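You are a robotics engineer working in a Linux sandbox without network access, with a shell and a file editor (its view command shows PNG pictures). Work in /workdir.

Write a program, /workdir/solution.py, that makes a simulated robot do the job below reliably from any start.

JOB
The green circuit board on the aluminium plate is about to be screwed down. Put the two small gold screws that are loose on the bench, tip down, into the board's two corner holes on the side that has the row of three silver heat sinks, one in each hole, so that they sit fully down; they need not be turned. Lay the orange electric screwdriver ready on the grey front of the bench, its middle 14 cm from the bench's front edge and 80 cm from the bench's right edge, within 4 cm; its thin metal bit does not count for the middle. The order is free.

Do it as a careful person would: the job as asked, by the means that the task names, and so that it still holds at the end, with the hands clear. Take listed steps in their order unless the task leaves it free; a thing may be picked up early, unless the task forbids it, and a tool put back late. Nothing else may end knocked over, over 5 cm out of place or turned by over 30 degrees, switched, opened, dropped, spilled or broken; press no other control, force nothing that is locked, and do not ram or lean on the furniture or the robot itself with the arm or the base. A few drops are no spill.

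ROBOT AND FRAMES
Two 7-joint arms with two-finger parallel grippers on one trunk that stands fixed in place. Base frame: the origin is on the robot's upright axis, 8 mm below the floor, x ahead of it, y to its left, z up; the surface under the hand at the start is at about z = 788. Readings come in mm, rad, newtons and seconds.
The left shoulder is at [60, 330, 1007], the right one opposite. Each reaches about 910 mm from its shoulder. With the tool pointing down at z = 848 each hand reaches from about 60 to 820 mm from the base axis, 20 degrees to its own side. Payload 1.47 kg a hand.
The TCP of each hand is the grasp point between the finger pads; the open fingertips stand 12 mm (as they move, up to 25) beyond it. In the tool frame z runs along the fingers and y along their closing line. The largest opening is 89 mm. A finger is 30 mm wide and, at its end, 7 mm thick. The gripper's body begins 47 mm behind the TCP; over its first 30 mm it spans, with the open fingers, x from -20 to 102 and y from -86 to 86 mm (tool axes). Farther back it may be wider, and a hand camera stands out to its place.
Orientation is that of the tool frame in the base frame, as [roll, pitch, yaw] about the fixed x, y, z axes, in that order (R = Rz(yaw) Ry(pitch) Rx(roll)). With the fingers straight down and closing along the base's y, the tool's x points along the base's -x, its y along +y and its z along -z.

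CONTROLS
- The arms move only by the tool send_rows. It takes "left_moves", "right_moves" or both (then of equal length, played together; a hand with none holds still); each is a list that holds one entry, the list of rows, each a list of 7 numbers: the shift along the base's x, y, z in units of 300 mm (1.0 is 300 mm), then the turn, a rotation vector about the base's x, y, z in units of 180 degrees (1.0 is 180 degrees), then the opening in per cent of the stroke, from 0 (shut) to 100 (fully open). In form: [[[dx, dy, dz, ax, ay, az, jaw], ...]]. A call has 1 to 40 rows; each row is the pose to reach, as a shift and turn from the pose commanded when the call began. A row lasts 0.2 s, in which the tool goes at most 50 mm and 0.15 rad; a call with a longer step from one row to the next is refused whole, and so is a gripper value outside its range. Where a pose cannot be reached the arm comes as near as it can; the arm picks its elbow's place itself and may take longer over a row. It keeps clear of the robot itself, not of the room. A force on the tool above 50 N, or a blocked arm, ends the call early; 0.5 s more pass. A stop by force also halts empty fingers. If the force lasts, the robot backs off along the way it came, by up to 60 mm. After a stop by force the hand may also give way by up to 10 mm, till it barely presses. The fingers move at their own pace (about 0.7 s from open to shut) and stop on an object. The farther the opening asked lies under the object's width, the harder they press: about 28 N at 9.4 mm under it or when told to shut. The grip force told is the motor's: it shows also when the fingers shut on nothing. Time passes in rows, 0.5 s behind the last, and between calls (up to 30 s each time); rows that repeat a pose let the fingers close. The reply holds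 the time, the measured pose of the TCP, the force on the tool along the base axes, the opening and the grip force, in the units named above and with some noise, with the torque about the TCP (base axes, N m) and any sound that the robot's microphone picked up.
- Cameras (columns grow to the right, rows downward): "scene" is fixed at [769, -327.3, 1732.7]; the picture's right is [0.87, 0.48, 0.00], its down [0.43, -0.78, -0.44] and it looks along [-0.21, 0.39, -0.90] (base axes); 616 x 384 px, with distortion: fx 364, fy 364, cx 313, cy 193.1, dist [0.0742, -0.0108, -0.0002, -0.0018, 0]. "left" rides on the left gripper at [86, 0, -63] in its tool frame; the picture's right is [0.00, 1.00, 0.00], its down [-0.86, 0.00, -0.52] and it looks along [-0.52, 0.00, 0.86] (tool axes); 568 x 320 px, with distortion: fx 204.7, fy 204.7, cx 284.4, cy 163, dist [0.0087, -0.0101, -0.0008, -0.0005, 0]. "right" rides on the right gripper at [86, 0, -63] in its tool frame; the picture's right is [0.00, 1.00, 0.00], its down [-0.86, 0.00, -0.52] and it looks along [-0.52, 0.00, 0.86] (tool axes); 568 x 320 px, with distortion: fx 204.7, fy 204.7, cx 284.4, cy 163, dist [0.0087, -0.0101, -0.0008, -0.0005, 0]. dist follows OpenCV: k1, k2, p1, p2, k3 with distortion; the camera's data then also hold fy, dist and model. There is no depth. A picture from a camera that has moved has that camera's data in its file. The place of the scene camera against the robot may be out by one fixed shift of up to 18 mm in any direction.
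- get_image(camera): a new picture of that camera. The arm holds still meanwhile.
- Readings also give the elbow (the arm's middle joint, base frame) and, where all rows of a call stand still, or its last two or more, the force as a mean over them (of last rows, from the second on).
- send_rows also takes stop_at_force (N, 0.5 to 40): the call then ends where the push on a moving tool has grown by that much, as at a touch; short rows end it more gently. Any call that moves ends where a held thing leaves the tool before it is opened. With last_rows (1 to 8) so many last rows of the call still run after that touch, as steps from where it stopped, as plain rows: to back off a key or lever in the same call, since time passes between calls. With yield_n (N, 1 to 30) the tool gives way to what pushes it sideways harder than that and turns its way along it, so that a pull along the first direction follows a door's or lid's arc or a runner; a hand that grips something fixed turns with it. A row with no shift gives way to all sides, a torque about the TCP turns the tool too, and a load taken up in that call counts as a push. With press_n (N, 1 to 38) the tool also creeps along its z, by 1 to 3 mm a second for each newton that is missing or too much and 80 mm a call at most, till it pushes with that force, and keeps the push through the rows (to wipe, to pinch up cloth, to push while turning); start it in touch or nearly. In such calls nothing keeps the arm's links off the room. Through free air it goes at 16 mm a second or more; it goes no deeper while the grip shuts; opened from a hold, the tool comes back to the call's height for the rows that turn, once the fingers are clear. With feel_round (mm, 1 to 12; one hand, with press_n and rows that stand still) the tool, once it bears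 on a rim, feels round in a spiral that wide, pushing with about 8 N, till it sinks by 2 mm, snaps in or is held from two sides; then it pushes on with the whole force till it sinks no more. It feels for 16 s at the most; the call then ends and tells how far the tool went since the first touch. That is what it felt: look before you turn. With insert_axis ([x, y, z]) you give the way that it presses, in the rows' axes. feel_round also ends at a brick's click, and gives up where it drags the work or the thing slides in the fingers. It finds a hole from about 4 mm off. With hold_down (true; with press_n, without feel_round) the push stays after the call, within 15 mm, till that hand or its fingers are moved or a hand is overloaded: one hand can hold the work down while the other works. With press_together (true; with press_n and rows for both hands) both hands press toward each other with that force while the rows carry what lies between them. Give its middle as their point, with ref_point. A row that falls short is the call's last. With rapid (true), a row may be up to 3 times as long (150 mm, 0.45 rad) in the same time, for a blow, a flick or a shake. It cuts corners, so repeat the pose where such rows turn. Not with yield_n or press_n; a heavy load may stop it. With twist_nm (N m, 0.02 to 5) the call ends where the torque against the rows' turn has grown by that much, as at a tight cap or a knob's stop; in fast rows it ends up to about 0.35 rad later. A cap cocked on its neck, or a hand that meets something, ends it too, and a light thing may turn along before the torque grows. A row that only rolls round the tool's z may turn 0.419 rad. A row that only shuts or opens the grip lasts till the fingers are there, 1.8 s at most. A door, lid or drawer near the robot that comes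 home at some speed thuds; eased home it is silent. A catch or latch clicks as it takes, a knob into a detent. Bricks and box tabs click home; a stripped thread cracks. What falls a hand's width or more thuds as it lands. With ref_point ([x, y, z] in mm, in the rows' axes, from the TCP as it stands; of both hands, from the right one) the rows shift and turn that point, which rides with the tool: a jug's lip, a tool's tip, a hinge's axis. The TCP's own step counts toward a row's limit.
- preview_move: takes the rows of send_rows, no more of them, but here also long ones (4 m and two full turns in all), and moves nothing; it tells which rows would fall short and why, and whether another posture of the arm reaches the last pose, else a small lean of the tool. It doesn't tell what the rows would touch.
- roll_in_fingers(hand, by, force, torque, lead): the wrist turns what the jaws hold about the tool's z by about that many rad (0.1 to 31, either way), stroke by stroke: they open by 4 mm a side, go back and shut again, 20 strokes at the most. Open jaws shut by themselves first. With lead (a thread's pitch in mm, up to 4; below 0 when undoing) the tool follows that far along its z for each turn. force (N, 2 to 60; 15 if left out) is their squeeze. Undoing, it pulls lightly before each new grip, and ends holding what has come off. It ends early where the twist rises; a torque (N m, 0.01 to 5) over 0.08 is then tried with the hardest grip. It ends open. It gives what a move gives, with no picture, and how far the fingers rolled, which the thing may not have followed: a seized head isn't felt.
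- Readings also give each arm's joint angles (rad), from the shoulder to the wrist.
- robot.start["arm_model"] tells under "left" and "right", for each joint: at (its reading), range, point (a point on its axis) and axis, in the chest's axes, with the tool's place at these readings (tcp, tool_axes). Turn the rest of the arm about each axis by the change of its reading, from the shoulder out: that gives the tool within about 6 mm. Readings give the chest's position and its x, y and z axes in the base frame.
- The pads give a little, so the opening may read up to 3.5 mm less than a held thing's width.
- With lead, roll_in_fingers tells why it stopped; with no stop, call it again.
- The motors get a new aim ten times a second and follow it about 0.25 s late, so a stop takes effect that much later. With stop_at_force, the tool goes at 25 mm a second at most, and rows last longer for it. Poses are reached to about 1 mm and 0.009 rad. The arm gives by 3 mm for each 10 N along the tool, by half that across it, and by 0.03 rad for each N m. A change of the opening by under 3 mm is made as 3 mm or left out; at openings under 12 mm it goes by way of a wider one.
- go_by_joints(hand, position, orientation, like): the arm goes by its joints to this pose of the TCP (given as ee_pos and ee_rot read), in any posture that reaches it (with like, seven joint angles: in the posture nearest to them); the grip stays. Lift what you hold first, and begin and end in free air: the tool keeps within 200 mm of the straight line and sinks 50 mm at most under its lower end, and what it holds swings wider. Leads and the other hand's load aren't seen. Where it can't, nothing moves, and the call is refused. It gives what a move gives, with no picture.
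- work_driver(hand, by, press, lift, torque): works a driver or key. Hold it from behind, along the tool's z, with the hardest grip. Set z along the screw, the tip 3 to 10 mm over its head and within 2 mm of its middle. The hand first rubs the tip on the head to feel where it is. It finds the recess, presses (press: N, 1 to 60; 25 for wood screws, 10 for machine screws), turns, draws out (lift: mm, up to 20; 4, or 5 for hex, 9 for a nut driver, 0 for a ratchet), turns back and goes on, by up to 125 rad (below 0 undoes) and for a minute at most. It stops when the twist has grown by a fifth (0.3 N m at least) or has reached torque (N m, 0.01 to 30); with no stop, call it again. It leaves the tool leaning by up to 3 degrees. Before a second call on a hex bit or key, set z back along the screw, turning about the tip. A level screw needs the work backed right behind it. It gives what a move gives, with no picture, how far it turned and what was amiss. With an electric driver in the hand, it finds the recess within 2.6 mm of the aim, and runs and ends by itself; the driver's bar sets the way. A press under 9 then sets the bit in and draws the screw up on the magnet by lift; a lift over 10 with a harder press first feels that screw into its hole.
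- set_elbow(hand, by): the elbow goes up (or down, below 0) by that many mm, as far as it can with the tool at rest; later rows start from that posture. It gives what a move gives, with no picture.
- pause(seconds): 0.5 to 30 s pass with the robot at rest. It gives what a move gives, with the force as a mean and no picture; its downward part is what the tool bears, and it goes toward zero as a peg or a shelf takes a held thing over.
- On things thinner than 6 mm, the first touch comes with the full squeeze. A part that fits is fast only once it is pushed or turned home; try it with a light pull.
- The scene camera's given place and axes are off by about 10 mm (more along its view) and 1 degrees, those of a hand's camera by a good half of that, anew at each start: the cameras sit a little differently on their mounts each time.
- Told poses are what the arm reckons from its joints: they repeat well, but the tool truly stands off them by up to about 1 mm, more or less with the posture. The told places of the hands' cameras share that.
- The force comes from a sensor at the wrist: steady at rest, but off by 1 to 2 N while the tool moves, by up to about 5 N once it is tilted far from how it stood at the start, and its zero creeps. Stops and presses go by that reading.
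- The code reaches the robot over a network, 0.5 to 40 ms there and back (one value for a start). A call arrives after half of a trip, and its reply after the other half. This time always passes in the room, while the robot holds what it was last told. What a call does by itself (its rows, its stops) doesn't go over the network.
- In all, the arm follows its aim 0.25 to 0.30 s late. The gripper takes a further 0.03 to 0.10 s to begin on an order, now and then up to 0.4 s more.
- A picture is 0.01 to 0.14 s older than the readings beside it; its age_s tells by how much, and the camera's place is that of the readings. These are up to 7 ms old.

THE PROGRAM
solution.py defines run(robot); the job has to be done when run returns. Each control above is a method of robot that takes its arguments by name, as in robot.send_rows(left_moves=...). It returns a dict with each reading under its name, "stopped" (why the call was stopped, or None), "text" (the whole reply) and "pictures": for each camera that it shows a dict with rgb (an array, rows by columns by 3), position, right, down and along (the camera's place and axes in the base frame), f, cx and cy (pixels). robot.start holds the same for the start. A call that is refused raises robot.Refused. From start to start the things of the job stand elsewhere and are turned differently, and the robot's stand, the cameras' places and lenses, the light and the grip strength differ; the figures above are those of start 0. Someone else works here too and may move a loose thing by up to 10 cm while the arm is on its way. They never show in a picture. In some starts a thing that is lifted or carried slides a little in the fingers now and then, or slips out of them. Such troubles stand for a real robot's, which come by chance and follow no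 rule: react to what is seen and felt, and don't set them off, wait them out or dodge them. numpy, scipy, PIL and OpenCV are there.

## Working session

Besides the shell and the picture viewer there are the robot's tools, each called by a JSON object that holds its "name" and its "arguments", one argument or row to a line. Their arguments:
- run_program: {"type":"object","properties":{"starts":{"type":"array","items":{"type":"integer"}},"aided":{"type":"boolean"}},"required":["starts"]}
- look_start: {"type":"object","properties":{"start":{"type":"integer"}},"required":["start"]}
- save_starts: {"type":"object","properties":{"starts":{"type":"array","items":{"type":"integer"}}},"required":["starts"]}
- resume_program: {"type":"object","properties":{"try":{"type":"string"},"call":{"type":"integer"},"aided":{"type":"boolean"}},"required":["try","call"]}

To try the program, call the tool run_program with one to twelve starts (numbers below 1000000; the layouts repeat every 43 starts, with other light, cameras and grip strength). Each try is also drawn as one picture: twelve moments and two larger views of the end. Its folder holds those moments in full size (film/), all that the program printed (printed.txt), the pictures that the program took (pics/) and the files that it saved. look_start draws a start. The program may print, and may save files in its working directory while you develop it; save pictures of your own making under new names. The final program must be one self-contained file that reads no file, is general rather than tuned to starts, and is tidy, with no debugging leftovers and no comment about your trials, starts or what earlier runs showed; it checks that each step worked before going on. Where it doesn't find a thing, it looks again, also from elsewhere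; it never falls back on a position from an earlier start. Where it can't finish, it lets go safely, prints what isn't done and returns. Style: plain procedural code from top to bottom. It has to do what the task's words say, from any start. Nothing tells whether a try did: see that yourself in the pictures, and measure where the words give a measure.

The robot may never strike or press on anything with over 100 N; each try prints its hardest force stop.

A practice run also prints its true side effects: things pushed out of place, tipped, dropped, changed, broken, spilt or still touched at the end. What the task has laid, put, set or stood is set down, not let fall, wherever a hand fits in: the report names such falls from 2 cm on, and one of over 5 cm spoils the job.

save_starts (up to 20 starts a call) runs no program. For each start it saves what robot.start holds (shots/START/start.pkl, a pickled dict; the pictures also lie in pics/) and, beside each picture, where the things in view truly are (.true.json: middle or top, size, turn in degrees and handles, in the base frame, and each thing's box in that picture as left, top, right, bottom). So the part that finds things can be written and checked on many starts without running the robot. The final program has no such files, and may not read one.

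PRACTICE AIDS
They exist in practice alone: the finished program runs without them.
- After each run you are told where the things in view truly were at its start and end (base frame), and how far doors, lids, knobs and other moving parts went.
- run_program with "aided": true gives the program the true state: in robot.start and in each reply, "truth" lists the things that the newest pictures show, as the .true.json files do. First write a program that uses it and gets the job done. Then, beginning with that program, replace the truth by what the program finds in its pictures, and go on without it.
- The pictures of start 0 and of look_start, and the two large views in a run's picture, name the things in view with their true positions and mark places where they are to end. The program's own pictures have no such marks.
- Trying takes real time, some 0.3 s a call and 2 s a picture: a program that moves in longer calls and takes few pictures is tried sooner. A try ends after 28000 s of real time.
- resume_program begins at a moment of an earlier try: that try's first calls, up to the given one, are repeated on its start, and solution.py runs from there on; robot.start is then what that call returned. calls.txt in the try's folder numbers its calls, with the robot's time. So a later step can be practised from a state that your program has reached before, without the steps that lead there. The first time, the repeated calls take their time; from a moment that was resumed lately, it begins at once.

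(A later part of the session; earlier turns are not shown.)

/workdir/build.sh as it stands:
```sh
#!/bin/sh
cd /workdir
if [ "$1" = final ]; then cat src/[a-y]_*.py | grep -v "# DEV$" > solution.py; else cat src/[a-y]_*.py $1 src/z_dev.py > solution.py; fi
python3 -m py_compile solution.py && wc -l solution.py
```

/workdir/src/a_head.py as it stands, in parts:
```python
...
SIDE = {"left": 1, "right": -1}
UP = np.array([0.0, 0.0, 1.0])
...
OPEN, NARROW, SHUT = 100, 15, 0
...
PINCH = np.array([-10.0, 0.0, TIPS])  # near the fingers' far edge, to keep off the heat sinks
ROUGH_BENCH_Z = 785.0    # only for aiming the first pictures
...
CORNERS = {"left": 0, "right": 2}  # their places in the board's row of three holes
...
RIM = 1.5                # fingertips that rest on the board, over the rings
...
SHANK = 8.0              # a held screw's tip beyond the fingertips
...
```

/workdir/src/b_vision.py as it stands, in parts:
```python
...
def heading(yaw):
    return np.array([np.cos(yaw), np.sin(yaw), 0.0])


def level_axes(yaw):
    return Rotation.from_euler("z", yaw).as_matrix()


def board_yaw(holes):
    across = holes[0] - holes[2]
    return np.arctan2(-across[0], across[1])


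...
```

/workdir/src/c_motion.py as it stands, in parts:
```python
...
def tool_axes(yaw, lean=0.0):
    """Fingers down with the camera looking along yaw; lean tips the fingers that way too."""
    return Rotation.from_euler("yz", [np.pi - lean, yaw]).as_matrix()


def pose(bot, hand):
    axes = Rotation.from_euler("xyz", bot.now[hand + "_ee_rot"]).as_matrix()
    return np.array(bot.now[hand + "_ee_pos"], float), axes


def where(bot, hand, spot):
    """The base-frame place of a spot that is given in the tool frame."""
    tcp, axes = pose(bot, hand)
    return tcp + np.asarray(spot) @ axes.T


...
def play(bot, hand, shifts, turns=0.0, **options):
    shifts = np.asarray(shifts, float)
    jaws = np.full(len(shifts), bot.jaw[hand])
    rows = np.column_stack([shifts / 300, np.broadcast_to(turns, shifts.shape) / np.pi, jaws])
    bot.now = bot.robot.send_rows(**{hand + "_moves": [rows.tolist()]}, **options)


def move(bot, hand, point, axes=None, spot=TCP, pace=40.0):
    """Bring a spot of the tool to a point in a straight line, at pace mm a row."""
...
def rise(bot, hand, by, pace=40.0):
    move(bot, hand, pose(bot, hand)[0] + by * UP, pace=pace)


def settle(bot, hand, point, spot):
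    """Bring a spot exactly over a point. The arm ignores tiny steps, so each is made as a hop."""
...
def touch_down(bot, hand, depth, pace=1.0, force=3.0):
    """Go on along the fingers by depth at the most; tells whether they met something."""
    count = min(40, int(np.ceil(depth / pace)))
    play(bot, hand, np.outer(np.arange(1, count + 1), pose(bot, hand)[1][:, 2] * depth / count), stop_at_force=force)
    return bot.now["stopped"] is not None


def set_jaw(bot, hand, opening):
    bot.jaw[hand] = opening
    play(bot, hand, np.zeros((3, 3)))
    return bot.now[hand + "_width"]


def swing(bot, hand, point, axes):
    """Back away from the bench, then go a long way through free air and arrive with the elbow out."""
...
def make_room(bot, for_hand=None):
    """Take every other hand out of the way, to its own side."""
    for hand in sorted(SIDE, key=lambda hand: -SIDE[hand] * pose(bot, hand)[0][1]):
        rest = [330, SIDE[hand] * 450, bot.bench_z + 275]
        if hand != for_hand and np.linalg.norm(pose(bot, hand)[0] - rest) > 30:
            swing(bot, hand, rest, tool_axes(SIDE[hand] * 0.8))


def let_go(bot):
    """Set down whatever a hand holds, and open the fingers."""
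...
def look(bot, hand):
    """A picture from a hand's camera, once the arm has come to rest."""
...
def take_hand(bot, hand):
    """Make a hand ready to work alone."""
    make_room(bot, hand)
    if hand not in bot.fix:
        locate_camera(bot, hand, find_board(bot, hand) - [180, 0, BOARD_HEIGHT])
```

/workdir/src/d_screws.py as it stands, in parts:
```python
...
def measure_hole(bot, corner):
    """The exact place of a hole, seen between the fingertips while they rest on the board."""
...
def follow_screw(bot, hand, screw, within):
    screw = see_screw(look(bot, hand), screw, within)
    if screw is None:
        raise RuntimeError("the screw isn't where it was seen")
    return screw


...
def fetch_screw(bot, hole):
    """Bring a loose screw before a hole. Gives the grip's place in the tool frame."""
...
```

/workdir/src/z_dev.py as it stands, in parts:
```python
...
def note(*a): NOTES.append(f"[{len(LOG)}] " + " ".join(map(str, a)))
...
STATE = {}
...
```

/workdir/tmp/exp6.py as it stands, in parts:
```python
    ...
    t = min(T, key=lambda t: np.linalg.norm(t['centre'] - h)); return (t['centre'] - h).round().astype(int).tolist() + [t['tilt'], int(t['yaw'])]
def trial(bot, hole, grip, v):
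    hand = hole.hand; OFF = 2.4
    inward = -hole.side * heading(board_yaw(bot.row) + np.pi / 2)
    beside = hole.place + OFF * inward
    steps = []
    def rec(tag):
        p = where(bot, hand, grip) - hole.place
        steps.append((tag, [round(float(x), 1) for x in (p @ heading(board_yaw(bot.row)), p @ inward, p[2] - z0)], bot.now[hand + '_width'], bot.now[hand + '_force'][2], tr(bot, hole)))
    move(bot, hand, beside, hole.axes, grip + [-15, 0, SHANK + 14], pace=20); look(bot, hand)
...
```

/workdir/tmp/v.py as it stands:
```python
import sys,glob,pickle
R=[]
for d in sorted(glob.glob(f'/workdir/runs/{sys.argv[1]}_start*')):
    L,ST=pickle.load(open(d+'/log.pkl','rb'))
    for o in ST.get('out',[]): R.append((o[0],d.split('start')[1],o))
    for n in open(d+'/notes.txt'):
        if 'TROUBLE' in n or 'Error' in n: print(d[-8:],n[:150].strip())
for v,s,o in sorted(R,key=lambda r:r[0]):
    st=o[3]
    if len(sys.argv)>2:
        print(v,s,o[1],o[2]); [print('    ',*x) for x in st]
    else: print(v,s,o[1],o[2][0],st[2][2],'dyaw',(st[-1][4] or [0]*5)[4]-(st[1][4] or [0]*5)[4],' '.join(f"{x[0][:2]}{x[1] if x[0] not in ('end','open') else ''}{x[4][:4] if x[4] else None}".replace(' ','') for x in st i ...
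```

{"name": "run_program", "arguments": {
  "starts": [43,86,129,172,9,52,95,138,14,57,16,59],
  "aided": true
}}

```text
start 43: the program ran to its end; ended at 179 s after 141 calls; force stops 0; side effects: none; picture: runs/022_start43/film.png
truly, at the start (base frame, mm): near left screw hole top [707.0, 196.0, 795.0], turned -94.0 degrees; near right screw hole top [704.0, 29.0, 795.0], turned -94.0 degrees; electric screwdriver middle [589.0, -227.0, 808.0], turned -95.0 degrees; grey bench front top [480.0, 275.0, 786.0], turned -94.0 degrees; direction switch middle [586.0, -223.0, 832.0], slid to 0.0 (shut 0.0, open 9.0); torque ring middle [596.0, -126.0, 808.0], turned to -0.0 degrees (shut -60.0, open 60.0); screwdriver bit middle [600.0, -85.0, 808.0], turned to -0.0 degrees (shut 0.0, open 360.0); screwdriver trigger middle [616.0, -183.0, 808.0], turned to -0.0 degrees (shut 0.0, open 6.0)
truly, at the end (base frame, mm): near left screw hole top [707.0, 196.0, 795.0], turned -94.0 degrees; near right screw hole top [704.0, 29.0, 795.0], turned -94.0 degrees; electric screwdriver middle [589.0, -227.0, 808.0], turned -95.0 degrees; grey bench front top [480.0, 275.0, 786.0], turned -94.0 degrees; direction switch middle [586.0, -223.0, 832.0], slid to 0.0 (shut 0.0, open 9.0)
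truly, parts that move: direction switch slides from 0 (shut) to 9 (open) mm: 0 at the start, 0 to 0 on the way, 0 at the end; torque ring turns from -60 (shut) to 60 (open) degrees: -0 at the start, -0 to -0 on the way, -0 at the end; screwdriver bit turns from 0 (shut) to 360 (open) degrees: -0 at the start, -0 to -0 on the way, -0 at the end; screwdriver trigger turns from 0 (shut) to 6 (open) degrees: -0 at the start, -0 to -0 on the way, -0 at the end; air screwdriver bit turns from 0 (shut) to 360 (open) degrees: 0 at the start, 0 to 0 on the way, 0 at the end

start 86: the program ran to its end; ended at 203 s after 159 calls; force stops 0; side effects: none; picture: runs/022_start86/film.png
truly, at the start (base frame, mm): near left screw hole top [707.0, 196.0, 786.0], turned -94.0 degrees; near right screw hole top [704.0, 29.0, 786.0], turned -94.0 degrees; electric screwdriver middle [589.0, -227.0, 799.0], turned -95.0 degrees; grey bench front top [480.0, 275.0, 777.0], turned -94.0 degrees; direction switch middle [586.0, -223.0, 823.0], slid to 0.0 (shut 0.0, open 9.0); torque ring middle [596.0, -126.0, 799.0], turned to -0.0 degrees (shut -60.0, open 60.0); screwdriver bit middle [600.0, -85.0, 799.0], turned to -0.0 degrees (shut 0.0, open 360.0); screwdriver trigger middle [616.0, -183.0, 799.0], turned to -0.0 degrees (shut 0.0, open 6.0); air screwdriver bit middle [768.0, -116.0, 785.0], turned to 0.0 degrees (shut 0.0, open 360.0)
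truly, at the end (base frame, mm): board screw middle [707.0, 196.0, 785.0], turned -97.0 degrees; near left screw hole top [707.0, 196.0, 786.0], turned -94.0 degrees; board screw middle [704.0, 29.0, 785.0], turned -90.0 degrees; near right screw hole top [704.0, 29.0, 786.0], turned -94.0 degrees; electric screwdriver middle [589.0, -227.0, 799.0], turned -95.0 degrees; grey bench front top [480.0, 275.0, 777.0], turned -94.0 degrees; screwdriver bit middle [600.0, -85.0, 799.0], turned to -0.0 degrees (shut 0.0, open 360.0); power board middle [778.0, 111.0, 816.0], turned -91.0 degrees; aluminium chassis plate middle [797.0, 86.0, 824.0], turned -91.0 degrees; torque ring middle [596.0, -126.0, 799.0], turned to -0.0 degrees (shut -60.0, open 60.0); thermistor wire middle [848.0, 1.0, 832.0]; air screwdriver bit middle [768.0, -116.0, 785.0], turned to 0.0 degrees (shut 0.0, open 360.0); screwdriver trigger middle [616.0, -183.0, 799.0], turned to -0.0 degrees (shut 0.0, open 6.0); sensor lead middle [846.0, -77.0, 792.0]; sensor lead middle [846.0, -80.0, 792.0]; direction switch middle [586.0, -223.0, 823.0], slid to 0.0 (shut 0.0, open 9.0)
truly, parts that move: direction switch slides from 0 (shut) to 9 (open) mm: 0 at the start, 0 to 0 on the way, 0 at the end; torque ring turns from -60 (shut) to 60 (open) degrees: -0 at the start, -0 to -0 on the way, -0 at the end; screwdriver bit turns from 0 (shut) to 360 (open) degrees: -0 at the start, -0 to -0 on the way, -0 at the end; screwdriver trigger turns from 0 (shut) to 6 (open) degrees: -0 at the start, -0 to -0 on the way, -0 at the end; air screwdriver bit turns from 0 (shut) to 360 (open) degrees: 0 at the start, 0 to 0 on the way, 0 at the end
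EXC Refused('it found no way there; nothing moved')

start 129: the program ran to its end; ended at 240 s after 174 calls; force stops 0; side effects: none; picture: runs/022_start129/film.png
truly, at the start (base frame, mm): near left screw hole top [707.0, 196.0, 784.0], turned -94.0 degrees; near right screw hole top [704.0, 29.0, 784.0], turned -94.0 degrees; electric screwdriver middle [589.0, -227.0, 797.0], turned -95.0 degrees; grey bench front top [480.0, 275.0, 775.0], turned -94.0 degrees; torque ring middle [596.0, -126.0, 797.0], turned to -0.0 degrees (shut -60.0, open 60.0); direction switch middle [586.0, -223.0, 821.0], slid to 0.0 (shut 0.0, open 9.0); screwdriver bit middle [600.0, -85.0, 797.0], turned to -0.0 degrees (shut 0.0, open 360.0); screwdriver trigger middle [616.0, -183.0, 797.0], turned to -0.0 degrees (shut 0.0, open 6.0); bright blue parts bin middle [683.0, 505.0, 798.0], turned -96.0 degrees; power board middle [778.0, 111.0, 814.0], turned -91.0 degrees; air screwdriver bit middle [768.0, -116.0, 783.0], turned to 0.0 degrees (shut 0.0, open 360.0); dark blue parts bin middle [757.0, 494.0, 795.0], turned -96.0 degrees; aluminium chassis plate middle [797.0, 86.0, 822.0], turned -91.0 degrees
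truly, at the end (base frame, mm): near left screw hole top [707.0, 196.0, 784.0], turned -94.0 degrees; near right screw hole top [704.0, 29.0, 784.0], turned -94.0 degrees; electric screwdriver middle [589.0, -227.0, 797.0], turned -95.0 degrees; grey bench front top [480.0, 275.0, 775.0], turned -94.0 degrees; direction switch middle [586.0, -223.0, 821.0], slid to 0.0 (shut 0.0, open 9.0)
truly, parts that move: torque ring turns from -60 (shut) to 60 (open) degrees: -0 at the start, -0 to -0 on the way, -0 at the end; direction switch slides from 0 (shut) to 9 (open) mm: 0 at the start, 0 to 0 on the way, 0 at the end; screwdriver bit turns from 0 (shut) to 360 (open) degrees: -0 at the start, -0 to -0 on the way, -0 at the end; screwdriver trigger turns from 0 (shut) to 6 (open) degrees: -0 at the start, -0 to -0 on the way, -0 at the end; air screwdriver bit turns from 0 (shut) to 360 (open) degrees: 0 at the start, 0 to 0 on the way, 0 at the end

start 172: the program ran to its end; ended at 225 s after 177 calls; force stops 0; side effects: none; picture: runs/022_start172/film.png
truly, at the start (base frame, mm): board screw middle [522.0, 302.0, 783.0], turned -94.0 degrees; near left screw hole top [707.0, 196.0, 793.0], turned -94.0 degrees; near right screw hole top [704.0, 29.0, 793.0], turned -94.0 degrees; electric screwdriver middle [589.0, -227.0, 806.0], turned -95.0 degrees; grey bench front top [480.0, 275.0, 784.0], turned -94.0 degrees; direction switch middle [586.0, -223.0, 830.0], slid to 0.0 (shut 0.0, open 9.0); torque ring middle [596.0, -126.0, 806.0], turned to -0.0 degrees (shut -60.0, open 60.0); screwdriver bit middle [600.0, -85.0, 806.0], turned to -0.0 degrees (shut 0.0, open 360.0); screwdriver trigger middle [616.0, -183.0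, 806.0], turned to -0.0 degrees (shut 0.0, open 6.0); air screwdriver bit middle [768.0, -116.0, 792.0], turned to 0.0 degrees (shut 0.0, open 360.0); power board middle [778.0, 111.0, 823.0], turned -91.0 degrees; aluminium chassis plate middle [797.0, 86.0, 832.0], turned -91.0 degrees; bright blue parts bin middle [683.0, 505.0, 807.0], turned -96.0 degrees
truly, at the end (base frame, mm): near left screw hole top [707.0, 196.0, 793.0], turned -94.0 degrees; near right screw hole top [704.0, 29.0, 793.0], turned -94.0 degrees; electric screwdriver middle [589.0, -227.0, 806.0], turned -95.0 degrees; grey bench front top [480.0, 275.0, 784.0], turned -94.0 degrees; direction switch middle [586.0, -223.0, 830.0], slid to 0.0 (shut 0.0, open 9.0)
truly, parts that move: direction switch slides from 0 (shut) to 9 (open) mm: 0 at the start, 0 to 0 on the way, 0 at the end; torque ring turns from -60 (shut) to 60 (open) degrees: -0 at the start, -0 to -0 on the way, -0 at the end; screwdriver bit turns from 0 (shut) to 360 (open) degrees: -0 at the start, -0 to -0 on the way, -0 at the end; screwdriver trigger turns from 0 (shut) to 6 (open) degrees: -0 at the start, -0 to -0 on the way, -0 at the end; air screwdriver bit turns from 0 (shut) to 360 (open) degrees: 0 at the start, 0 to 0 on the way, 0 at the end

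start 9: the program ran to its end; ended at 240 s after 180 calls; force stops 0; side effects: none; picture: runs/022_start9/film.png
truly, at the start (base frame, mm): near left screw hole top [713.0, 174.0, 786.0], turned -87.0 degrees; near right screw hole top [730.0, 8.0, 786.0], turned -87.0 degrees; electric screwdriver middle [653.0, -230.0, 798.0], turned -168.0 degrees; grey bench front top [477.0, 224.0, 776.0], turned -87.0 degrees; direction switch middle [656.0, -226.0, 823.0], slid to 0.0 (shut 0.0, open 9.0); screwdriver trigger middle [704.0, -243.0, 798.0], turned to -0.0 degrees (shut 0.0, open 6.0); torque ring middle [752.0, -207.0, 798.0], turned to 0.0 degrees (shut -60.0, open 60.0); screwdriver bit middle [792.0, -199.0, 798.0], turned to -0.0 degrees (shut 0.0, open 360.0); bright blue parts bin middle [650.0, 478.0, 799.0], turned -89.0 degrees; air screwdriver bit middle [811.0, -128.0, 785.0], turned to 0.0 degrees (shut 0.0, open 360.0)
truly, at the end (base frame, mm): near left screw hole top [713.0, 174.0, 786.0], turned -87.0 degrees; near right screw hole top [730.0, 8.0, 786.0], turned -87.0 degrees; electric screwdriver middle [653.0, -230.0, 798.0], turned -168.0 degrees; grey bench front top [477.0, 224.0, 776.0], turned -87.0 degrees
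truly, parts that move: direction switch slides from 0 (shut) to 9 (open) mm: 0 at the start, 0 to 0 on the way, 0 at the end; screwdriver trigger turns from 0 (shut) to 6 (open) degrees: -0 at the start, -0 to -0 on the way, -0 at the end; torque ring turns from -60 (shut) to 60 (open) degrees: 0 at the start, 0 to 0 on the way, 0 at the end; screwdriver bit turns from 0 (shut) to 360 (open) degrees: -0 at the start, -0 to -0 on the way, -0 at the end; air screwdriver bit turns from 0 (shut) to 360 (open) degrees: 0 at the start, 0 to 0 on the way, 0 at the end

start 52: the program ran to its end; ended at 225 s after 166 calls; force stops 0; side effects: none; picture: runs/022_start52/film.png
truly, at the start (base frame, mm): near left screw hole top [713.0, 174.0, 786.0], turned -87.0 degrees; near right screw hole top [730.0, 8.0, 786.0], turned -87.0 degrees; electric screwdriver middle [653.0, -231.0, 799.0], turned -169.0 degrees; grey bench front top [477.0, 224.0, 777.0], turned -87.0 degrees; direction switch middle [656.0, -227.0, 823.0], slid to 0.0 (shut 0.0, open 9.0); screwdriver trigger middle [704.0, -243.0, 799.0], turned to -0.0 degrees (shut 0.0, open 6.0); torque ring middle [751.0, -207.0, 799.0], turned to 0.0 degrees (shut -60.0, open 60.0); screwdriver bit middle [792.0, -199.0, 799.0], turned to -0.0 degrees (shut 0.0, open 360.0); air screwdriver bit middle [811.0, -128.0, 785.0], turned to 0.0 degrees (shut 0.0, open 360.0)
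truly, at the end (base frame, mm): near left screw hole top [713.0, 174.0, 786.0], turned -87.0 degrees; near right screw hole top [730.0, 8.0, 786.0], turned -87.0 degrees; electric screwdriver middle [653.0, -231.0, 799.0], turned -169.0 degrees; grey bench front top [477.0, 224.0, 777.0], turned -87.0 degrees
truly, parts that move: direction switch slides from 0 (shut) to 9 (open) mm: 0 at the start, 0 to 0 on the way, 0 at the end; screwdriver trigger turns from 0 (shut) to 6 (open) degrees: -0 at the start, -0 to -0 on the way, -0 at the end; torque ring turns from -60 (shut) to 60 (open) degrees: 0 at the start, 0 to 0 on the way, 0 at the end; screwdriver bit turns from 0 (shut) to 360 (open) degrees: -0 at the start, -0 to -0 on the way, -0 at the end; air screwdriver bit turns from 0 (shut) to 360 (open) degrees: 0 at the start, 0 to 0 on the way, 0 at the end

start 95: the program ran to its end; ended at 301 s after 225 calls; force stops 0; side effects: none; picture: runs/022_start95/film.png
truly, at the start (base frame, mm): near left screw hole top [713.0, 174.0, 782.0], turned -87.0 degrees; near right screw hole top [730.0, 8.0, 782.0], turned -87.0 degrees; electric screwdriver middle [653.0, -230.0, 795.0], turned -168.0 degrees; grey bench front top [477.0, 224.0, 773.0], turned -87.0 degrees
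truly, at the end (base frame, mm): near left screw hole top [713.0, 174.0, 782.0], turned -87.0 degrees; near right screw hole top [730.0, 8.0, 782.0], turned -87.0 degrees; electric screwdriver middle [653.0, -230.0, 795.0], turned -168.0 degrees; grey bench front top [477.0, 224.0, 773.0], turned -87.0 degrees
truly, parts that move: direction switch slides from 0 (shut) to 9 (open) mm: 0 at the start, 0 to 0 on the way, 0 at the end; air screwdriver bit turns from 0 (shut) to 360 (open) degrees: 0 at the start, 0 to 0 on the way, 0 at the end; torque ring turns from -60 (shut) to 60 (open) degrees: 0 at the start, 0 to 0 on the way, 0 at the end; screwdriver trigger turns from 0 (shut) to 6 (open) degrees: -0 at the start, -0 to -0 on the way, -0 at the end; screwdriver bit turns from 0 (shut) to 360 (open) degrees: -0 at the start, -0 to -0 on the way, -0 at the end

start 138: the program ran to its end; ended at 260 s after 202 calls; force stops 0; side effects: none; picture: runs/022_start138/film.png
truly, at the start (base frame, mm): near left screw hole top [713.0, 174.0, 783.0], turned -87.0 degrees; near right screw hole top [730.0, 8.0, 783.0], turned -87.0 degrees; electric screwdriver middle [653.0, -230.0, 796.0], turned -168.0 degrees; grey bench front top [477.0, 224.0, 774.0], turned -87.0 degrees; direction switch middle [656.0, -226.0, 820.0], slid to 0.0 (shut 0.0, open 9.0)
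truly, at the end (base frame, mm): near left screw hole top [713.0, 174.0, 783.0], turned -87.0 degrees; near right screw hole top [730.0, 8.0, 783.0], turned -87.0 degrees; electric screwdriver middle [653.0, -230.0, 796.0], turned -168.0 degrees; grey bench front top [477.0, 224.0, 774.0], turned -87.0 degrees
truly, parts that move: direction switch slides from 0 (shut) to 9 (open) mm: 0 at the start, 0 to 0 on the way, 0 at the end; air screwdriver bit turns from 0 (shut) to 360 (open) degrees: 0 at the start, 0 to 0 on the way, 0 at the end; torque ring turns from -60 (shut) to 60 (open) degrees: 0 at the start, 0 to 0 on the way, 0 at the end; screwdriver trigger turns from 0 (shut) to 6 (open) degrees: -0 at the start, -0 to -0 on the way, -0 at the end; screwdriver bit turns from 0 (shut) to 360 (open) degrees: -0 at the start, -0 to -0 on the way, -0 at the end; air screwdriver lever turns from 0 (shut) to 6 (open) degrees: -0 at the start, -0 to -0 on the way, -0 at the end

start 14: the program ran to its end; ended at 278 s after 215 calls; force stops 0; side effects: none; picture: runs/022_start14/film.png
truly, at the start (base frame, mm): board screw middle [458.0, 354.0, 788.0], turned -86.0 degrees; near left screw hole top [656.0, 274.0, 799.0], turned -86.0 degrees; near right screw hole top [675.0, 108.0, 799.0], turned -86.0 degrees; electric screwdriver middle [558.0, -65.0, 811.0], turned -112.0 degrees; grey bench front top [420.0, 322.0, 789.0], turned -86.0 degrees; direction switch middle [557.0, -60.0, 835.0], slid to 0.0 (shut 0.0, open 9.0); screwdriver trigger middle [596.0, -30.0, 811.0], turned to -0.0 degrees (shut 0.0, open 6.0); torque ring middle [593.0, 30.0, 811.0], turned to -0.0 degrees (shut -60.0, open 60.0); screwdriver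 bit middle [609.0, 68.0, 811.0], turned to -0.0 degrees (shut 0.0, open 360.0); bright blue parts bin middle [590.0, 577.0, 812.0], turned -88.0 degrees; air screwdriver bit middle [758.0, -26.0, 798.0], turned to 0.0 degrees (shut 0.0, open 360.0); power board middle [738.0, 200.0, 829.0], turned -83.0 degrees; dark blue parts bin middle [665.0, 576.0, 809.0], turned -88.0 degrees; aluminium chassis plate middle [759.0, 178.0, 837.0], turned -83.0 degrees
truly, at the end (base frame, mm): near left screw hole top [656.0, 274.0, 799.0], turned -86.0 degrees; near right screw hole top [675.0, 108.0, 799.0], turned -86.0 degrees; electric screwdriver middle [558.0, -65.0, 811.0], turned -112.0 degrees; grey bench front top [420.0, 322.0, 789.0], turned -86.0 degrees
truly, parts that move: direction switch slides from 0 (shut) to 9 (open) mm: 0 at the start, 0 to 0 on the way, 0 at the end; screwdriver trigger turns from 0 (shut) to 6 (open) degrees: -0 at the start, -0 to -0 on the way, -0 at the end; torque ring turns from -60 (shut) to 60 (open) degrees: -0 at the start, -0 to -0 on the way, -0 at the end; screwdriver bit turns from 0 (shut) to 360 (open) degrees: -0 at the start, -0 to -0 on the way, -0 at the end; air screwdriver bit turns from 0 (shut) to 360 (open) degrees: 0 at the start, 0 to 0 on the way, 0 at the end

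start 57: the program ran to its end; ended at 189 s after 144 calls; force stops 0; side effects: none; picture: runs/022_start57/film.png
truly, at the start (base frame, mm): board screw middle [458.0, 354.0, 782.0], turned -86.0 degrees; near left screw hole top [656.0, 274.0, 793.0], turned -86.0 degrees; near right screw hole top [675.0, 108.0, 793.0], turned -86.0 degrees; electric screwdriver middle [558.0, -65.0, 805.0], turned -112.0 degrees; grey bench front top [420.0, 322.0, 784.0], turned -86.0 degrees; direction switch middle [557.0, -60.0, 830.0], slid to 0.0 (shut 0.0, open 9.0); screwdriver trigger middle [596.0, -30.0, 805.0], turned to -0.0 degrees (shut 0.0, open 6.0); torque ring middle [593.0, 30.0, 805.0], turned to -0.0 degrees (shut -60.0, open 60.0); screwdriver bit middle [609.0, 68.0, 805.0], turned to -0.0 degrees (shut 0.0, open 360.0); air screwdriver bit middle [758.0, -26.0, 792.0], turned to 0.0 degrees (shut 0.0, open 360.0); aluminium chassis plate middle [759.0, 178.0, 831.0], turned -83.0 degrees; power board middle [738.0, 200.0, 823.0], turned -83.0 degrees; thermistor wire middle [821.0, 99.0, 839.0]; bright blue parts bin middle [590.0, 577.0, 806.0], turned -88.0 degrees; sensor lead middle [830.0, 19.0, 799.0]; sensor lead middle [830.0, 22.0, 799.0]
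truly, at the end (base frame, mm): near left screw hole top [656.0, 274.0, 793.0], turned -86.0 degrees; near right screw hole top [675.0, 108.0, 793.0], turned -86.0 degrees; electric screwdriver middle [558.0, -65.0, 805.0], turned -112.0 degrees; grey bench front top [420.0, 322.0, 784.0], turned -86.0 degrees
truly, parts that move: direction switch slides from 0 (shut) to 9 (open) mm: 0 at the start, 0 to 0 on the way, 0 at the end; screwdriver trigger turns from 0 (shut) to 6 (open) degrees: -0 at the start, -0 to -0 on the way, -0 at the end; torque ring turns from -60 (shut) to 60 (open) degrees: -0 at the start, -0 to -0 on the way, -0 at the end; screwdriver bit turns from 0 (shut) to 360 (open) degrees: -0 at the start, -0 to -0 on the way, -0 at the end; air screwdriver bit turns from 0 (shut) to 360 (open) degrees: 0 at the start, 0 to 0 on the way, 0 at the end

start 16: the program ran to its end; ended at 325 s after 235 calls; force stops 0; side effects: none; picture: runs/022_start16/film.png
truly, at the start (base frame, mm): near left screw hole top [680.0, 151.0, 787.0], turned -85.0 degrees; near right screw hole top [703.0, -14.0, 787.0], turned -85.0 degrees; electric screwdriver middle [647.0, -297.0, 800.0], turned -156.0 degrees; grey bench front top [443.0, 193.0, 778.0], turned -85.0 degrees; screwdriver trigger middle [699.0, -298.0, 800.0], turned to -0.0 degrees (shut 0.0, open 6.0); torque ring middle [738.0, -253.0, 800.0], turned to 0.0 degrees (shut -60.0, open 60.0); screwdriver bit middle [775.0, -237.0, 800.0], turned to -0.0 degrees (shut 0.0, open 360.0)
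truly, at the end (base frame, mm): near left screw hole top [680.0, 151.0, 787.0], turned -85.0 degrees; near right screw hole top [703.0, -14.0, 787.0], turned -85.0 degrees; electric screwdriver middle [647.0, -297.0, 800.0], turned -156.0 degrees; grey bench front top [443.0, 193.0, 778.0], turned -85.0 degrees; direction switch middle [649.0, -293.0, 824.0], slid to 0.0 (shut 0.0, open 9.0)
truly, parts that move: screwdriver trigger turns from 0 (shut) to 6 (open) degrees: -0 at the start, -0 to -0 on the way, -0 at the end; torque ring turns from -60 (shut) to 60 (open) degrees: 0 at the start, 0 to 0 on the way, 0 at the end; screwdriver bit turns from 0 (shut) to 360 (open) degrees: -0 at the start, -0 to -0 on the way, -0 at the end; direction switch slides from 0 (shut) to 9 (open) mm: 0 at the start, 0 to 0 on the way, 0 at the end; air screwdriver bit turns from 0 (shut) to 360 (open) degrees: 0 at the start, 0 to 0 on the way, 0 at the end

start 59: the program ran to its end; ended at 230 s after 175 calls; force stops 0; side effects: none; picture: runs/022_start59/film.png
truly, at the start (base frame, mm): board screw middle [480.0, 226.0, 779.0], turned -85.0 degrees; near left screw hole top [680.0, 151.0, 790.0], turned -85.0 degrees; near right screw hole top [703.0, -14.0, 790.0], turned -85.0 degrees; electric screwdriver middle [647.0, -297.0, 803.0], turned -156.0 degrees; grey bench front top [443.0, 193.0, 781.0], turned -85.0 degrees; direction switch middle [649.0, -293.0, 827.0], slid to 0.0 (shut 0.0, open 9.0); screwdriver trigger middle [699.0, -298.0, 803.0], turned to -0.0 degrees (shut 0.0, open 6.0); torque ring middle [738.0, -253.0, 803.0], turned to 0.0 degrees (shut -60.0, open 60.0); bright blue parts bin middle [606.0, 453.0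, 804.0], turned -87.0 degrees; screwdriver bit middle [775.0, -237.0, 803.0], turned to -0.0 degrees (shut 0.0, open 360.0); power board middle [763.0, 79.0, 820.0], turned -82.0 degrees; air screwdriver bit middle [789.0, -147.0, 789.0], turned to 0.0 degrees (shut 0.0, open 360.0); dark blue parts bin middle [681.0, 454.0, 801.0], turned -86.0 degrees; aluminium chassis plate middle [785.0, 57.0, 828.0], turned -82.0 degrees
truly, at the end (base frame, mm): near left screw hole top [680.0, 151.0, 790.0], turned -85.0 degrees; near right screw hole top [703.0, -14.0, 790.0], turned -85.0 degrees; electric screwdriver middle [647.0, -297.0, 803.0], turned -156.0 degrees; grey bench front top [443.0, 193.0, 781.0], turned -85.0 degrees; direction switch middle [649.0, -293.0, 827.0], slid to 0.0 (shut 0.0, open 9.0)
truly, parts that move: direction switch slides from 0 (shut) to 9 (open) mm: 0 at the start, 0 to 0 on the way, 0 at the end; screwdriver trigger turns from 0 (shut) to 6 (open) degrees: -0 at the start, -0 to -0 on the way, -0 at the end; torque ring turns from -60 (shut) to 60 (open) degrees: 0 at the start, 0 to 0 on the way, 0 at the end; screwdriver bit turns from 0 (shut) to 360 (open) degrees: -0 at the start, -0 to -0 on the way, -0 at the end; air screwdriver bit turns from 0 (shut) to 360 (open) degrees: 0 at the start, 0 to 0 on the way, 0 at the end
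```

```bash
cd /workdir && python3 tmp/v.py 022
```

```text
_start95 [38] TROUBLE the hole isn't where it was seen
C 129 1 l 6.6 dyaw 289 op[1,-2,2,0] to[0.3,2.3,1.5][1,-3,2,10] sl[0.1,0.1,1.6][1,-1,2,11] pr[0.1,-0.1,0.0][1,-2,2,25] en[13,18,-4,80]
C 138 1 l 6.9 dyaw -16 op[-1,-2,2,0] to[-0.1,2.5,1.8][-1,-2,2,0] sl[-0.2,-0.1,1.6][0,0,0,0] pr[0.0,-0.3,-0.7][0,0,0,0] en[0,0,0,0]
C 14 1 l 6.8 dyaw -2 op[0,-2,1,0] to[-0.2,2.6,2.0][0,-2,1,0] sl[0.1,-0.0,2.1][0,0,-1,0] pr[0.1,-0.1,0.3][0,0,-1,0] en[0,0,-1,0]
C 16 1 l 6.9 dyaw -4 op[0,-2,1,0] to[0.5,2.4,2.3][0,-2,1,0] sl[-0.0,0.3,2.4][0,1,-1,0] pr[-0.6,-0.4,-0.1][0,1,-1,0] en[-1,1,-1,0]
C 172 1 l 6.8 dyaw -3 op[1,-2,2,0] to[-0.1,2.4,2.0][0,-2,2,0] sl[0.6,0.3,2.1][1,-1,2,16] pr[0.0,-0.5,-0.3][0,0,0,0] en[0,0,0,0]
C 43 1 l 6.8 dyaw -6 op[0,-2,1,0] to[-0.2,2.5,2.1][0,-2,2,0] sl[0.6,-1.3,2.0][1,0,-1,0] pr[0.6,-0.3,-0.2][1,0,-1,0] en[0,0,-1,0]
C 52 -1 l 6.4 dyaw 13 op[-1,2,1,0] to[0.9,2.8,2.2][-1,2,1,0] sl[-0.2,-0.6,2.0][0,0,-1,0] pr[-0.0,-0.4,0.2][0,-1,-1,0] en[0,-1,-1,0]
C 57 1 l 6.9 dyaw 5 op[0,-2,1,0] to[0.2,2.3,2.3][0,-3,1,13] sl[-0.1,-0.2,2.3][0,0,2,13] pr[0.0,-0.0,0.2][0,0,-1,0] en[0,0,-1,0]
C 59 -1 r 6.7 dyaw -14 op[1,3,1,0] to[-0.1,2.7,1.7][1,3,1,0] sl[0.5,-0.6,1.9][0,0,-1,0] pr[0.5,-0.4,-0.2][0,0,-1,0] en[0,0,-1,0]
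C 86 -1 l 6.8 dyaw 4 op[0,3,1,0] to[-0.1,2.5,2.1][0,3,1,2] sl[0.4,0.1,1.9][0,1,1,2] pr[0.9,-0.5,-0.2][0,0,-1,0] en[0,0,-1,0]
C 9 -1 l 6.8 dyaw -19 op[0,2,1,0] to[0.4,2.2,1.5][0,2,1,0] sl[0.6,0.2,1.8][-2,-1,1,7] pr[0.5,-0.2,0.9][-2,-1,1,14] en[0,0,-1,0]
C 95 -1 l 6.8 dyaw 0 op[0,0,-1,0] to[0.3,2.4,1.3][0,0,0,2] sl[0.4,-0.3,1.6][0,0,-1,0] pr[0.4,-0.4,1.5][0,0,-1,0] en[0,0,-1,0]
F 129 -1 l 5.9 dyaw 14 op[0,3,2,0] to[0.1,1.9,3.0][0,2,2,0] sl[-0.6,0.2,3.1][0,0,-1,0] pr[-0.6,0.4,0.8][0,0,-1,0] en[0,0,-1,0]
F 138 -1 l 6.0 dyaw -13 op[0,2,2,0] to[0.4,2.4,2.0][0,2,2,0] sl[0.6,-0.5,2.4][0,0,0,0] pr[0.5,-0.8,0.9][0,0,0,0] en[0,0,0,0]
F 14 -1 l 6.0 dyaw -7 op[0,2,1,0] to[-0.1,2.3,2.8][0,2,1,0] sl[0.7,0.1,2.4][0,0,-1,0] pr[0.8,-0.2,0.5][0,0,-1,0] en[0,0,-1,0]
F 16 -1 r 6.0 dyaw -17 op[0,3,1,0] to[-0.0,1.9,2.4][1,2,1,0] sl[0.2,0.8,3.0][1,1,1,11] pr[0.7,-0.3,0.3][0,0,-1,0] en[0,0,-1,0]
F 172 -1 l 6.0 dyaw -18 op[0,2,2,0] to[0.3,2.2,2.9][0,2,2,0] sl[-0.3,0.4,2.8][-1,1,3,15] pr[0.5,-0.7,0.3][0,0,0,12] en[0,0,0,0]
F 43 -1 l 5.7 dyaw 0 op[-28,-7,-6,80] to[-0.3,2.2,0.0][-28,-7,-6,80] sl[0.2,0.3,0.1][-28,-7,-6,80] pr[0.2,0.2,0.1][-28,-7,-6,80] en[-28,-7,-6,80]
F 52 1 l 6.4 dyaw -18 op[0,-3,1,0] to[0.2,2.5,2.6][0,-3,1,0] sl[-0.3,0.2,2.6][0,0,-1,0] pr[0.1,0.3,0.0][0,0,-1,0] en[0,0,-1,0]
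F 57 -1 l 6.0 dyaw -20 op[0,3,1,0] to[-0.7,2.2,2.8][-1,2,1,0] sl[0.3,0.1,2.7][0,-3,3,51] pr[0.3,-0.6,0.3][0,-3,3,52] en[0,0,-1,0]
F 59 1 l 4.8 dyaw 20 op[0,-1,1,0] to[0.2,2.2,3.9][0,-2,1,3] sl[0.4,0.0,3.7][0,0,-1,0] pr[0.6,-0.2,1.3][0,1,-1,0] en[0,1,-1,0]
F 86 1 l 6.0 dyaw -3 op[0,-2,1,0] to[0.2,2.3,2.7][0,-2,1,0] sl[-0.4,0.3,2.6][0,0,1,0] pr[-0.0,-0.1,0.4][0,0,-1,0] en[0,0,-1,0]
F 9 1 l 6.0 dyaw -19 op[-1,-2,1,0] to[0.1,2.6,2.6][-1,-2,1,0] sl[-0.4,-0.2,2.6][0,1,-1,0] pr[-0.3,-0.4,0.2][0,1,-1,0] en[0,1,-1,0]
F 95 1 l 5.8 dyaw -18 op[0,-3,2,0] to[0.3,2.4,3.3][0,-3,2,0] sl[-0.8,-0.5,3.5][-1,4,3,49] pr[-0.5,-0.9,0.8][-1,4,3,57] en[-1,3,3,46]
```

```bash
cd /workdir && python3 - <<'E'
s=open('tmp/exp6.py').read()
head=s[s.index('def tr('):s.index('def trial')]
open('tmp/trh.py','w').write(head)
open('tmp/exp8.py','w').write(head+'''
def set_gap(bot, hand, lo, hi):
    while not lo < set_jaw(bot, hand, (lo + hi) / 2 / .89) < hi: set_jaw(bot, hand, NARROW)
    return bot.now[hand + '_width']
def run(robot):
    bot = SimpleNamespace(robot=robot, now=robot.start, jaw=dict.fromkeys(SIDE, OPEN), gain={}, fix={},
                          bench_z=ROUGH_BENCH_Z, row=None, holes={}, driver_place=None)
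    hand = 'left'; take_hand(bot, hand); axes = tool_axes(0)
    o = np.array([t for t in robot.start['truth'] if t['name'] == 'grey bench front'][0]['top']); bot.bench_z = o[2]
    def tr(near):
        T = [t for t in bot.now['truth'] if t['name'] == 'board screw']
        if not T: return np.zeros(3), -1, 0
        t = min(T, key=lambda t: np.linalg.norm(t['centre'] - near)); return np.array(t['centre']), t['tilt'], t['yaw']
    out = STATE['out'] = []; rng = np.random.default_rng(int(o[0] + o[2]))
    B = level_axes(np.radians([t for t in robot.start['truth'] if t['name'] == 'grey bench front'][0]['yaw'] + 90))
    for n, s in enumerate([o + B @ [40, 30, 0], o + B @ [40, -140, 0]]):
        spot = PINCH
        swing(bot, hand, s + 170 * UP, axes); set_jaw(bot, hand, NARROW); low = None
        try:
            for k in range(40):
                if low is None:
                    screw = np.array([s[0], s[1], o[2] + 1])
                    move(bot, hand, screw, axes, spot=[0, 0, 60])
                    move(bot, hand, screw + 15 * UP, axes, spot, pace=20)
                    screw = follow_screw(bot, hand, screw, 8)
                    move(bot, hand, screw + 3.5 * UP, axes, spot, pace=5)
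                    touch_down(bot, hand, 9, .7); low = pose(bot, hand)[0]; s0 = tr(s)[0]
                else:
                    move(bot, hand, low + 4 * UP, axes); touch_down(bot, hand, 7, .7)
                set_jaw(bot, hand, SHUT); set_jaw(bot, hand, NARROW); p0 = pose(bot, hand)[0]
                h = rng.uniform(1.2, 2.4); g = rng.choice([3.0, 4.5, 5.5]); mode = 'side'
                rise(bot, hand, 6, pace=3)
                move(bot, hand, p0 + h * UP, axes, pace=1.0); z = pose(bot, hand)[0][2] - p0[2]
                w = set_jaw(bot, hand, g / .89); f = bot.now[hand + '_grasp_force']; fz = bot.now[hand + '_force'][2]; z1 = pose(bot, hand)[0][2] - p0[2]
                play(bot, hand, [[0, 0, 1.2]]); seq = []
                for j in range(4):
                    seq.append((bot.now[hand + '_width'], bot.now[hand + '_grasp_force'], int(tr(s)[0][2] - s0[2]), tr(s)[1]))
                    z2 = pose(bot, hand)[0][2] - p0[2]
                    bot.now = robot.pause(seconds=[.5, 2, 6, .5][j])
                touch_down(bot, hand, 4, .5, force=1.5)
                set_jaw(bot, hand, NARROW); b = tr(s)
                out.append((float(g), round(z, 1), w, f, fz, round(z1, 1), round(z2, 1), seq, (b[0] - s).round().tolist(), b[1]))
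                s = b[0]
                if b[1] > 20 or b[1] < 0 or np.linalg.norm(s - s0) > 80 or s[2] < s0[2] - 5: break
                if np.linalg.norm((s - s0)[:2]) > 1.5: low = None; rise(bot, hand, 15)
        except (RuntimeError, robot.Refused) as e: note('TROUBLE', e)
    swing(bot, hand, [150, 600, 1060], tool_axes(1.8, -0.2)); look(bot, hand)
''')
E
./build.sh tmp/exp8.py
```

```text
835 solution.py
```

{"name": "run_program", "arguments": {
  "starts": [95],
  "aided": true
}}

```text
start 95: the program ran to its end; ended at 697 s after 421 calls; force stops 0; side effects: set screw on the floor; picture: runs/023_start95/film.png
truly, at the start (base frame, mm): near left screw hole top [713.0, 174.0, 782.0], turned -87.0 degrees; near right screw hole top [730.0, 8.0, 782.0], turned -87.0 degrees; electric screwdriver middle [653.0, -230.0, 795.0], turned -168.0 degrees; grey bench front top [477.0, 224.0, 773.0], turned -87.0 degrees
truly, at the end (base frame, mm): near left screw hole top [713.0, 174.0, 782.0], turned -87.0 degrees; near right screw hole top [730.0, 8.0, 782.0], turned -87.0 degrees; electric screwdriver middle [653.0, -230.0, 795.0], turned -168.0 degrees; grey bench front top [477.0, 224.0, 773.0], turned -87.0 degrees
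truly, parts that move: direction switch slides from 0 (shut) to 9 (open) mm: 0 at the start, 0 to 0 on the way, 0 at the end; air screwdriver bit turns from 0 (shut) to 360 (open) degrees: 0 at the start, 0 to 0 on the way, 0 at the end; torque ring turns from -60 (shut) to 60 (open) degrees: 0 at the start, 0 to 0 on the way, 0 at the end; screwdriver trigger turns from 0 (shut) to 6 (open) degrees: -0 at the start, -0 to -0 on the way, -0 at the end; screwdriver bit turns from 0 (shut) to 360 (open) degrees: -0 at the start, -0 to -0 on the way, -0 at the end
```

```bash
cd /workdir && python3 - <<'E'
import pickle
L,ST=pickle.load(open('runs/023_start95/log.pkl','rb'))
for o in sorted(ST['out']): print(*[str(x).replace(' ','') for x in o])
print([n for n in open('runs/023_start95/notes.txt') if 'TROU' in n])
E
```

```text
3.0 1.5 0.0 22.0 6.3 3.9 3.9 [(0.0,22.0,0,0),(0.0,21.7,0,0),(0.0,22.1,0,0),(0.0,21.7,0,0)] [0.0,0.0,0.0] 0
3.0 1.8 0.0 21.7 3.2 4.2 4.2 [(0.0,21.6,0,1),(0.0,21.9,0,1),(0.0,22.1,0,0),(0.0,22.7,0,0)] [0.0,-1.0,0.0] 0
3.0 1.8 0.0 22.6 3.8 4.1 4.1 [(0.0,0.0,0,0),(0.0,22.3,0,0),(0.0,22.2,0,0),(0.0,22.1,0,0)] [0.0,0.0,0.0] 0
3.0 2.0 0.0 22.5 5.6 4.1 4.2 [(0.0,21.4,0,0),(0.0,22.0,0,0),(0.0,22.2,0,0),(0.0,22.5,0,0)] [1.0,1.0,0.0] 0
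3.0 2.2 0.0 22.2 5.4 5.2 5.2 [(0.0,22.5,1,37),(0.0,22.0,1,36),(0.0,22.0,1,34),(0.0,22.4,1,28)] [0.0,8.0,3.0] 5
3.0 2.5 0.0 21.7 4.5 3.9 4.0 [(0.0,22.2,0,0),(0.0,21.7,0,0),(0.0,21.8,0,0),(0.0,21.8,0,0)] [1.0,1.0,0.0] 0
4.5 0.9 0.0 22.5 5.2 4.2 4.0 [(0.0,21.9,0,2),(0.0,21.7,0,2),(0.0,21.8,0,1),(0.0,21.8,0,0)] [0.0,1.0,0.0] 0
4.5 1.2 0.0 22.0 6.9 4.0 4.0 [(0.0,22.1,0,0),(0.0,21.7,0,0),(0.0,22.3,0,0),(0.0,21.8,0,0)] [1.0,-1.0,0.0] 0
4.5 1.3 0.0 22.1 5.6 4.1 4.2 [(0.0,21.7,0,0),(0.0,22.0,0,0),(0.0,22.1,0,0),(0.0,22.2,0,0)] [0.0,-2.0,0.0] 0
4.5 1.5 6.5 24.6 2.8 1.9 4.0 [(6.5,24.2,0,14),(0.0,22.0,0,2),(0.0,22.7,0,1),(0.0,21.8,0,0)] [1.0,1.0,0.0] 0
4.5 1.7 0.0 21.9 6.7 4.2 4.2 [(0.0,21.8,0,0),(0.0,22.2,0,0),(0.0,22.1,0,0),(0.0,21.8,0,0)] [-1.0,0.0,0.0] 0
4.5 1.9 0.0 22.2 5.0 4.0 4.1 [(0.0,21.9,0,1),(0.0,22.1,0,1),(0.0,22.3,0,0),(0.0,22.4,0,0)] [0.0,0.0,0.0] 0
4.5 2.2 0.0 22.3 5.2 4.1 4.2 [(0.0,21.7,0,0),(0.0,21.9,0,0),(0.0,22.3,0,0),(0.0,22.4,0,0)] [1.0,-0.0,-1.0] 0
4.5 2.3 0.0 21.4 3.8 4.0 4.0 [(0.0,21.5,0,0),(0.0,22.2,0,0),(0.0,21.5,0,0),(0.0,21.9,0,0)] [1.0,0.0,0.0] 0
4.5 2.4 0.0 21.7 2.5 4.2 4.1 [(0.0,7.0,0,0),(4.0,0.3,0,0),(4.0,0.2,0,0),(4.0,0.1,0,0)] [0.0,0.0,0.0] 0
5.5 0.7 6.8 22.3 2.4 1.6 2.5 [(6.8,22.7,1,15),(6.8,22.6,1,15),(6.8,22.4,1,15),(6.8,22.7,1,16)] [0.0,1.0,0.0] 0
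5.5 0.9 6.1 3.6 2.6 2.2 2.7 [(5.8,3.2,0,4),(5.0,2.4,0,1),(5.0,3.3,0,0),(5.0,3.4,0,0)] [1.0,2.0,0.0] 0
5.5 1.1 6.5 22.6 2.5 2.0 2.3 [(6.5,22.9,0,17),(6.5,22.2,0,17),(6.5,22.5,0,17),(6.5,22.8,0,17)] [-1.0,-2.0,0.0] 0
5.5 1.3 6.5 4.3 1.8 2.0 2.4 [(6.5,4.7,1,12),(6.5,4.8,1,12),(6.5,4.8,1,13),(6.5,3.8,1,13)] [0.0,0.0,0.0] 0
5.5 1.5 6.5 0.8 2.6 3.3 2.2 [(6.1,0.8,1,47),(6.1,0.5,2,50),(6.1,0.2,2,51),(6.1,0.0,2,50)] [-19.0,6.0,1.0] 39
5.5 1.9 4.7 3.4 2.5 3.4 3.5 [(4.7,3.2,0,0),(4.7,2.7,0,0),(4.7,2.1,0,0),(4.7,3.1,0,0)] [0.0,0.0,0.0] 0
5.5 1.9 5.0 3.2 2.7 2.8 3.3 [(4.7,2.8,0,0),(4.7,3.0,0,0),(4.7,2.8,0,0),(4.7,2.5,0,0)] [0.0,-1.0,0.0] 0
5.5 2.2 5.8 3.4 1.6 2.8 3.7 [(2.5,0.0,0,0),(4.7,0.1,0,0),(4.7,0.0,0,0),(4.7,0.0,0,0)] [1.0,-0.0,-1.0] 0
5.5 2.3 4.7 0.1 3.6 3.6 3.7 [(4.7,0.0,0,0),(4.0,0.6,0,0),(4.7,0.1,0,1),(4.7,0.1,0,1)] [-1.0,0.0,0.0] 0
5.5 2.3 5.0 3.2 2.0 2.6 3.6 [(4.7,3.1,0,0),(3.6,2.1,0,0),(3.6,1.8,0,0),(3.6,1.9,0,0)] [0.0,1.0,0.0] 0
5.5 2.7 6.1 0.1 -0.2 2.7 3.5 [(6.1,0.0,0,0),(6.1,0.1,0,0),(6.1,0.1,0,0),(6.1,0.1,0,0)] [0.0,0.0,0.0] 0
5.5 3.1 6.5 0.1 0.3 3.1 3.8 [(6.5,0.0,0,0),(6.5,0.1,0,0),(6.5,0.0,0,0),(6.5,0.1,0,0)] [0.0,0.0,0.0] 0
["[416] TROUBLE the screw isn't where it was seen\n"]
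```

```bash
cd /workdir && cat tmp/trh.py > tmp/exp9.py && cat >> tmp/exp9.py <<'E'
VARS = 'GH'
def set_gap(bot, hand, lo, hi):
    while not lo < set_jaw(bot, hand, (lo + hi) / 2 / .89) < hi: set_jaw(bot, hand, NARROW)
    return bot.now[hand + '_width']
def settle3(bot, hand, point, spot, tol):
    for _ in range(10):
        error = point - where(bot, hand, spot)
        if np.all(np.abs(error) < tol): return
        play(bot, hand, 0.6 * error + np.outer([3, 3, 3, 1.5, 0, 0, 0], UP))
def trial(bot, hole, grip, v):
    hand = hole.hand; OFF = 3.3
    inward = -hole.side * heading(board_yaw(bot.row) + np.pi / 2)
    beside = hole.place + OFF * inward
    steps = []
    def rec(tag):
        p = where(bot, hand, grip) - hole.place
        steps.append((tag, [round(float(x), 1) for x in (p @ heading(board_yaw(bot.row)), p @ inward, p[2] - z0)], bot.now[hand + '_width'], bot.now[hand + '_force'][2], tr(bot, hole)))
    move(bot, hand, beside, hole.axes, grip + [-15, 0, SHANK + 14], pace=20); look(bot, hand)
    move(bot, hand, beside, hole.axes, grip + [0, 0, SHANK + 4], pace=5)
    for height in [SHANK + 2] + [RIM + 3] * 7:
        settle(bot, hand, beside, grip + [0, 0, height])
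        touch_down(bot, hand, height + 3, 0.7)
        miss = where(bot, hand, grip) - beside
        if np.abs(miss[:2]).max() < 0.3: break
    z0 = miss[2]; beside = beside + miss; rec('down')
    set_jaw(bot, hand, NARROW); rec('open')
    rise(bot, hand, 7, pace=3)
    set_gap(bot, hand, 6.3, 7.05)
    if v == 'G': touch_down(bot, hand, 7, .5, force=1)
    else:
        move(bot, hand, beside + 2.6 * UP, hole.axes, grip, pace=1); settle3(bot, hand, beside + 2.2 * UP, grip, [.6, .35, .2])
    rec('touch')
    d = hole.place - 0.7 * inward - where(bot, hand, grip); d[2] = 0; n = 20
    play(bot, hand, np.outer(np.minimum(1, np.arange(1, n + 3) / n), d)); rec('slid')
    d = hole.place - where(bot, hand, grip); d[2] = 0
    play(bot, hand, d - np.outer(np.arange(8) * .5, UP), stop_at_force=2); rec('press')
    set_jaw(bot, hand, NARROW)
    rise(bot, hand, 12, pace=3); look(bot, hand); rec('end')
    STATE.setdefault('out', []).append((v, hole.side, hand, steps))
def run(robot):
    bot = SimpleNamespace(robot=robot, now=robot.start, jaw=dict.fromkeys(SIDE, OPEN), gain={}, fix={},
                          bench_z=ROUGH_BENCH_Z, row=None, holes={}, driver_place=None)
    k = int(abs(robot.start['left_ee_pos'][0]) * 10)
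    for n, corner in enumerate(CORNERS):
        for _ in range(2):
            try:
                hole = measure_hole(bot, corner)
                trial(bot, hole, fetch_screw(bot, hole), VARS[(k + n) % len(VARS)]); break
            except (RuntimeError, robot.Refused) as e: note('TROUBLE', e); let_go(bot)
    make_room(bot); swing(bot, 'left', [150, 600, 1060], tool_axes(1.8, -0.2)); look(bot, 'left')
E
./build.sh tmp/exp9.py
```

```text
838 solution.py
```

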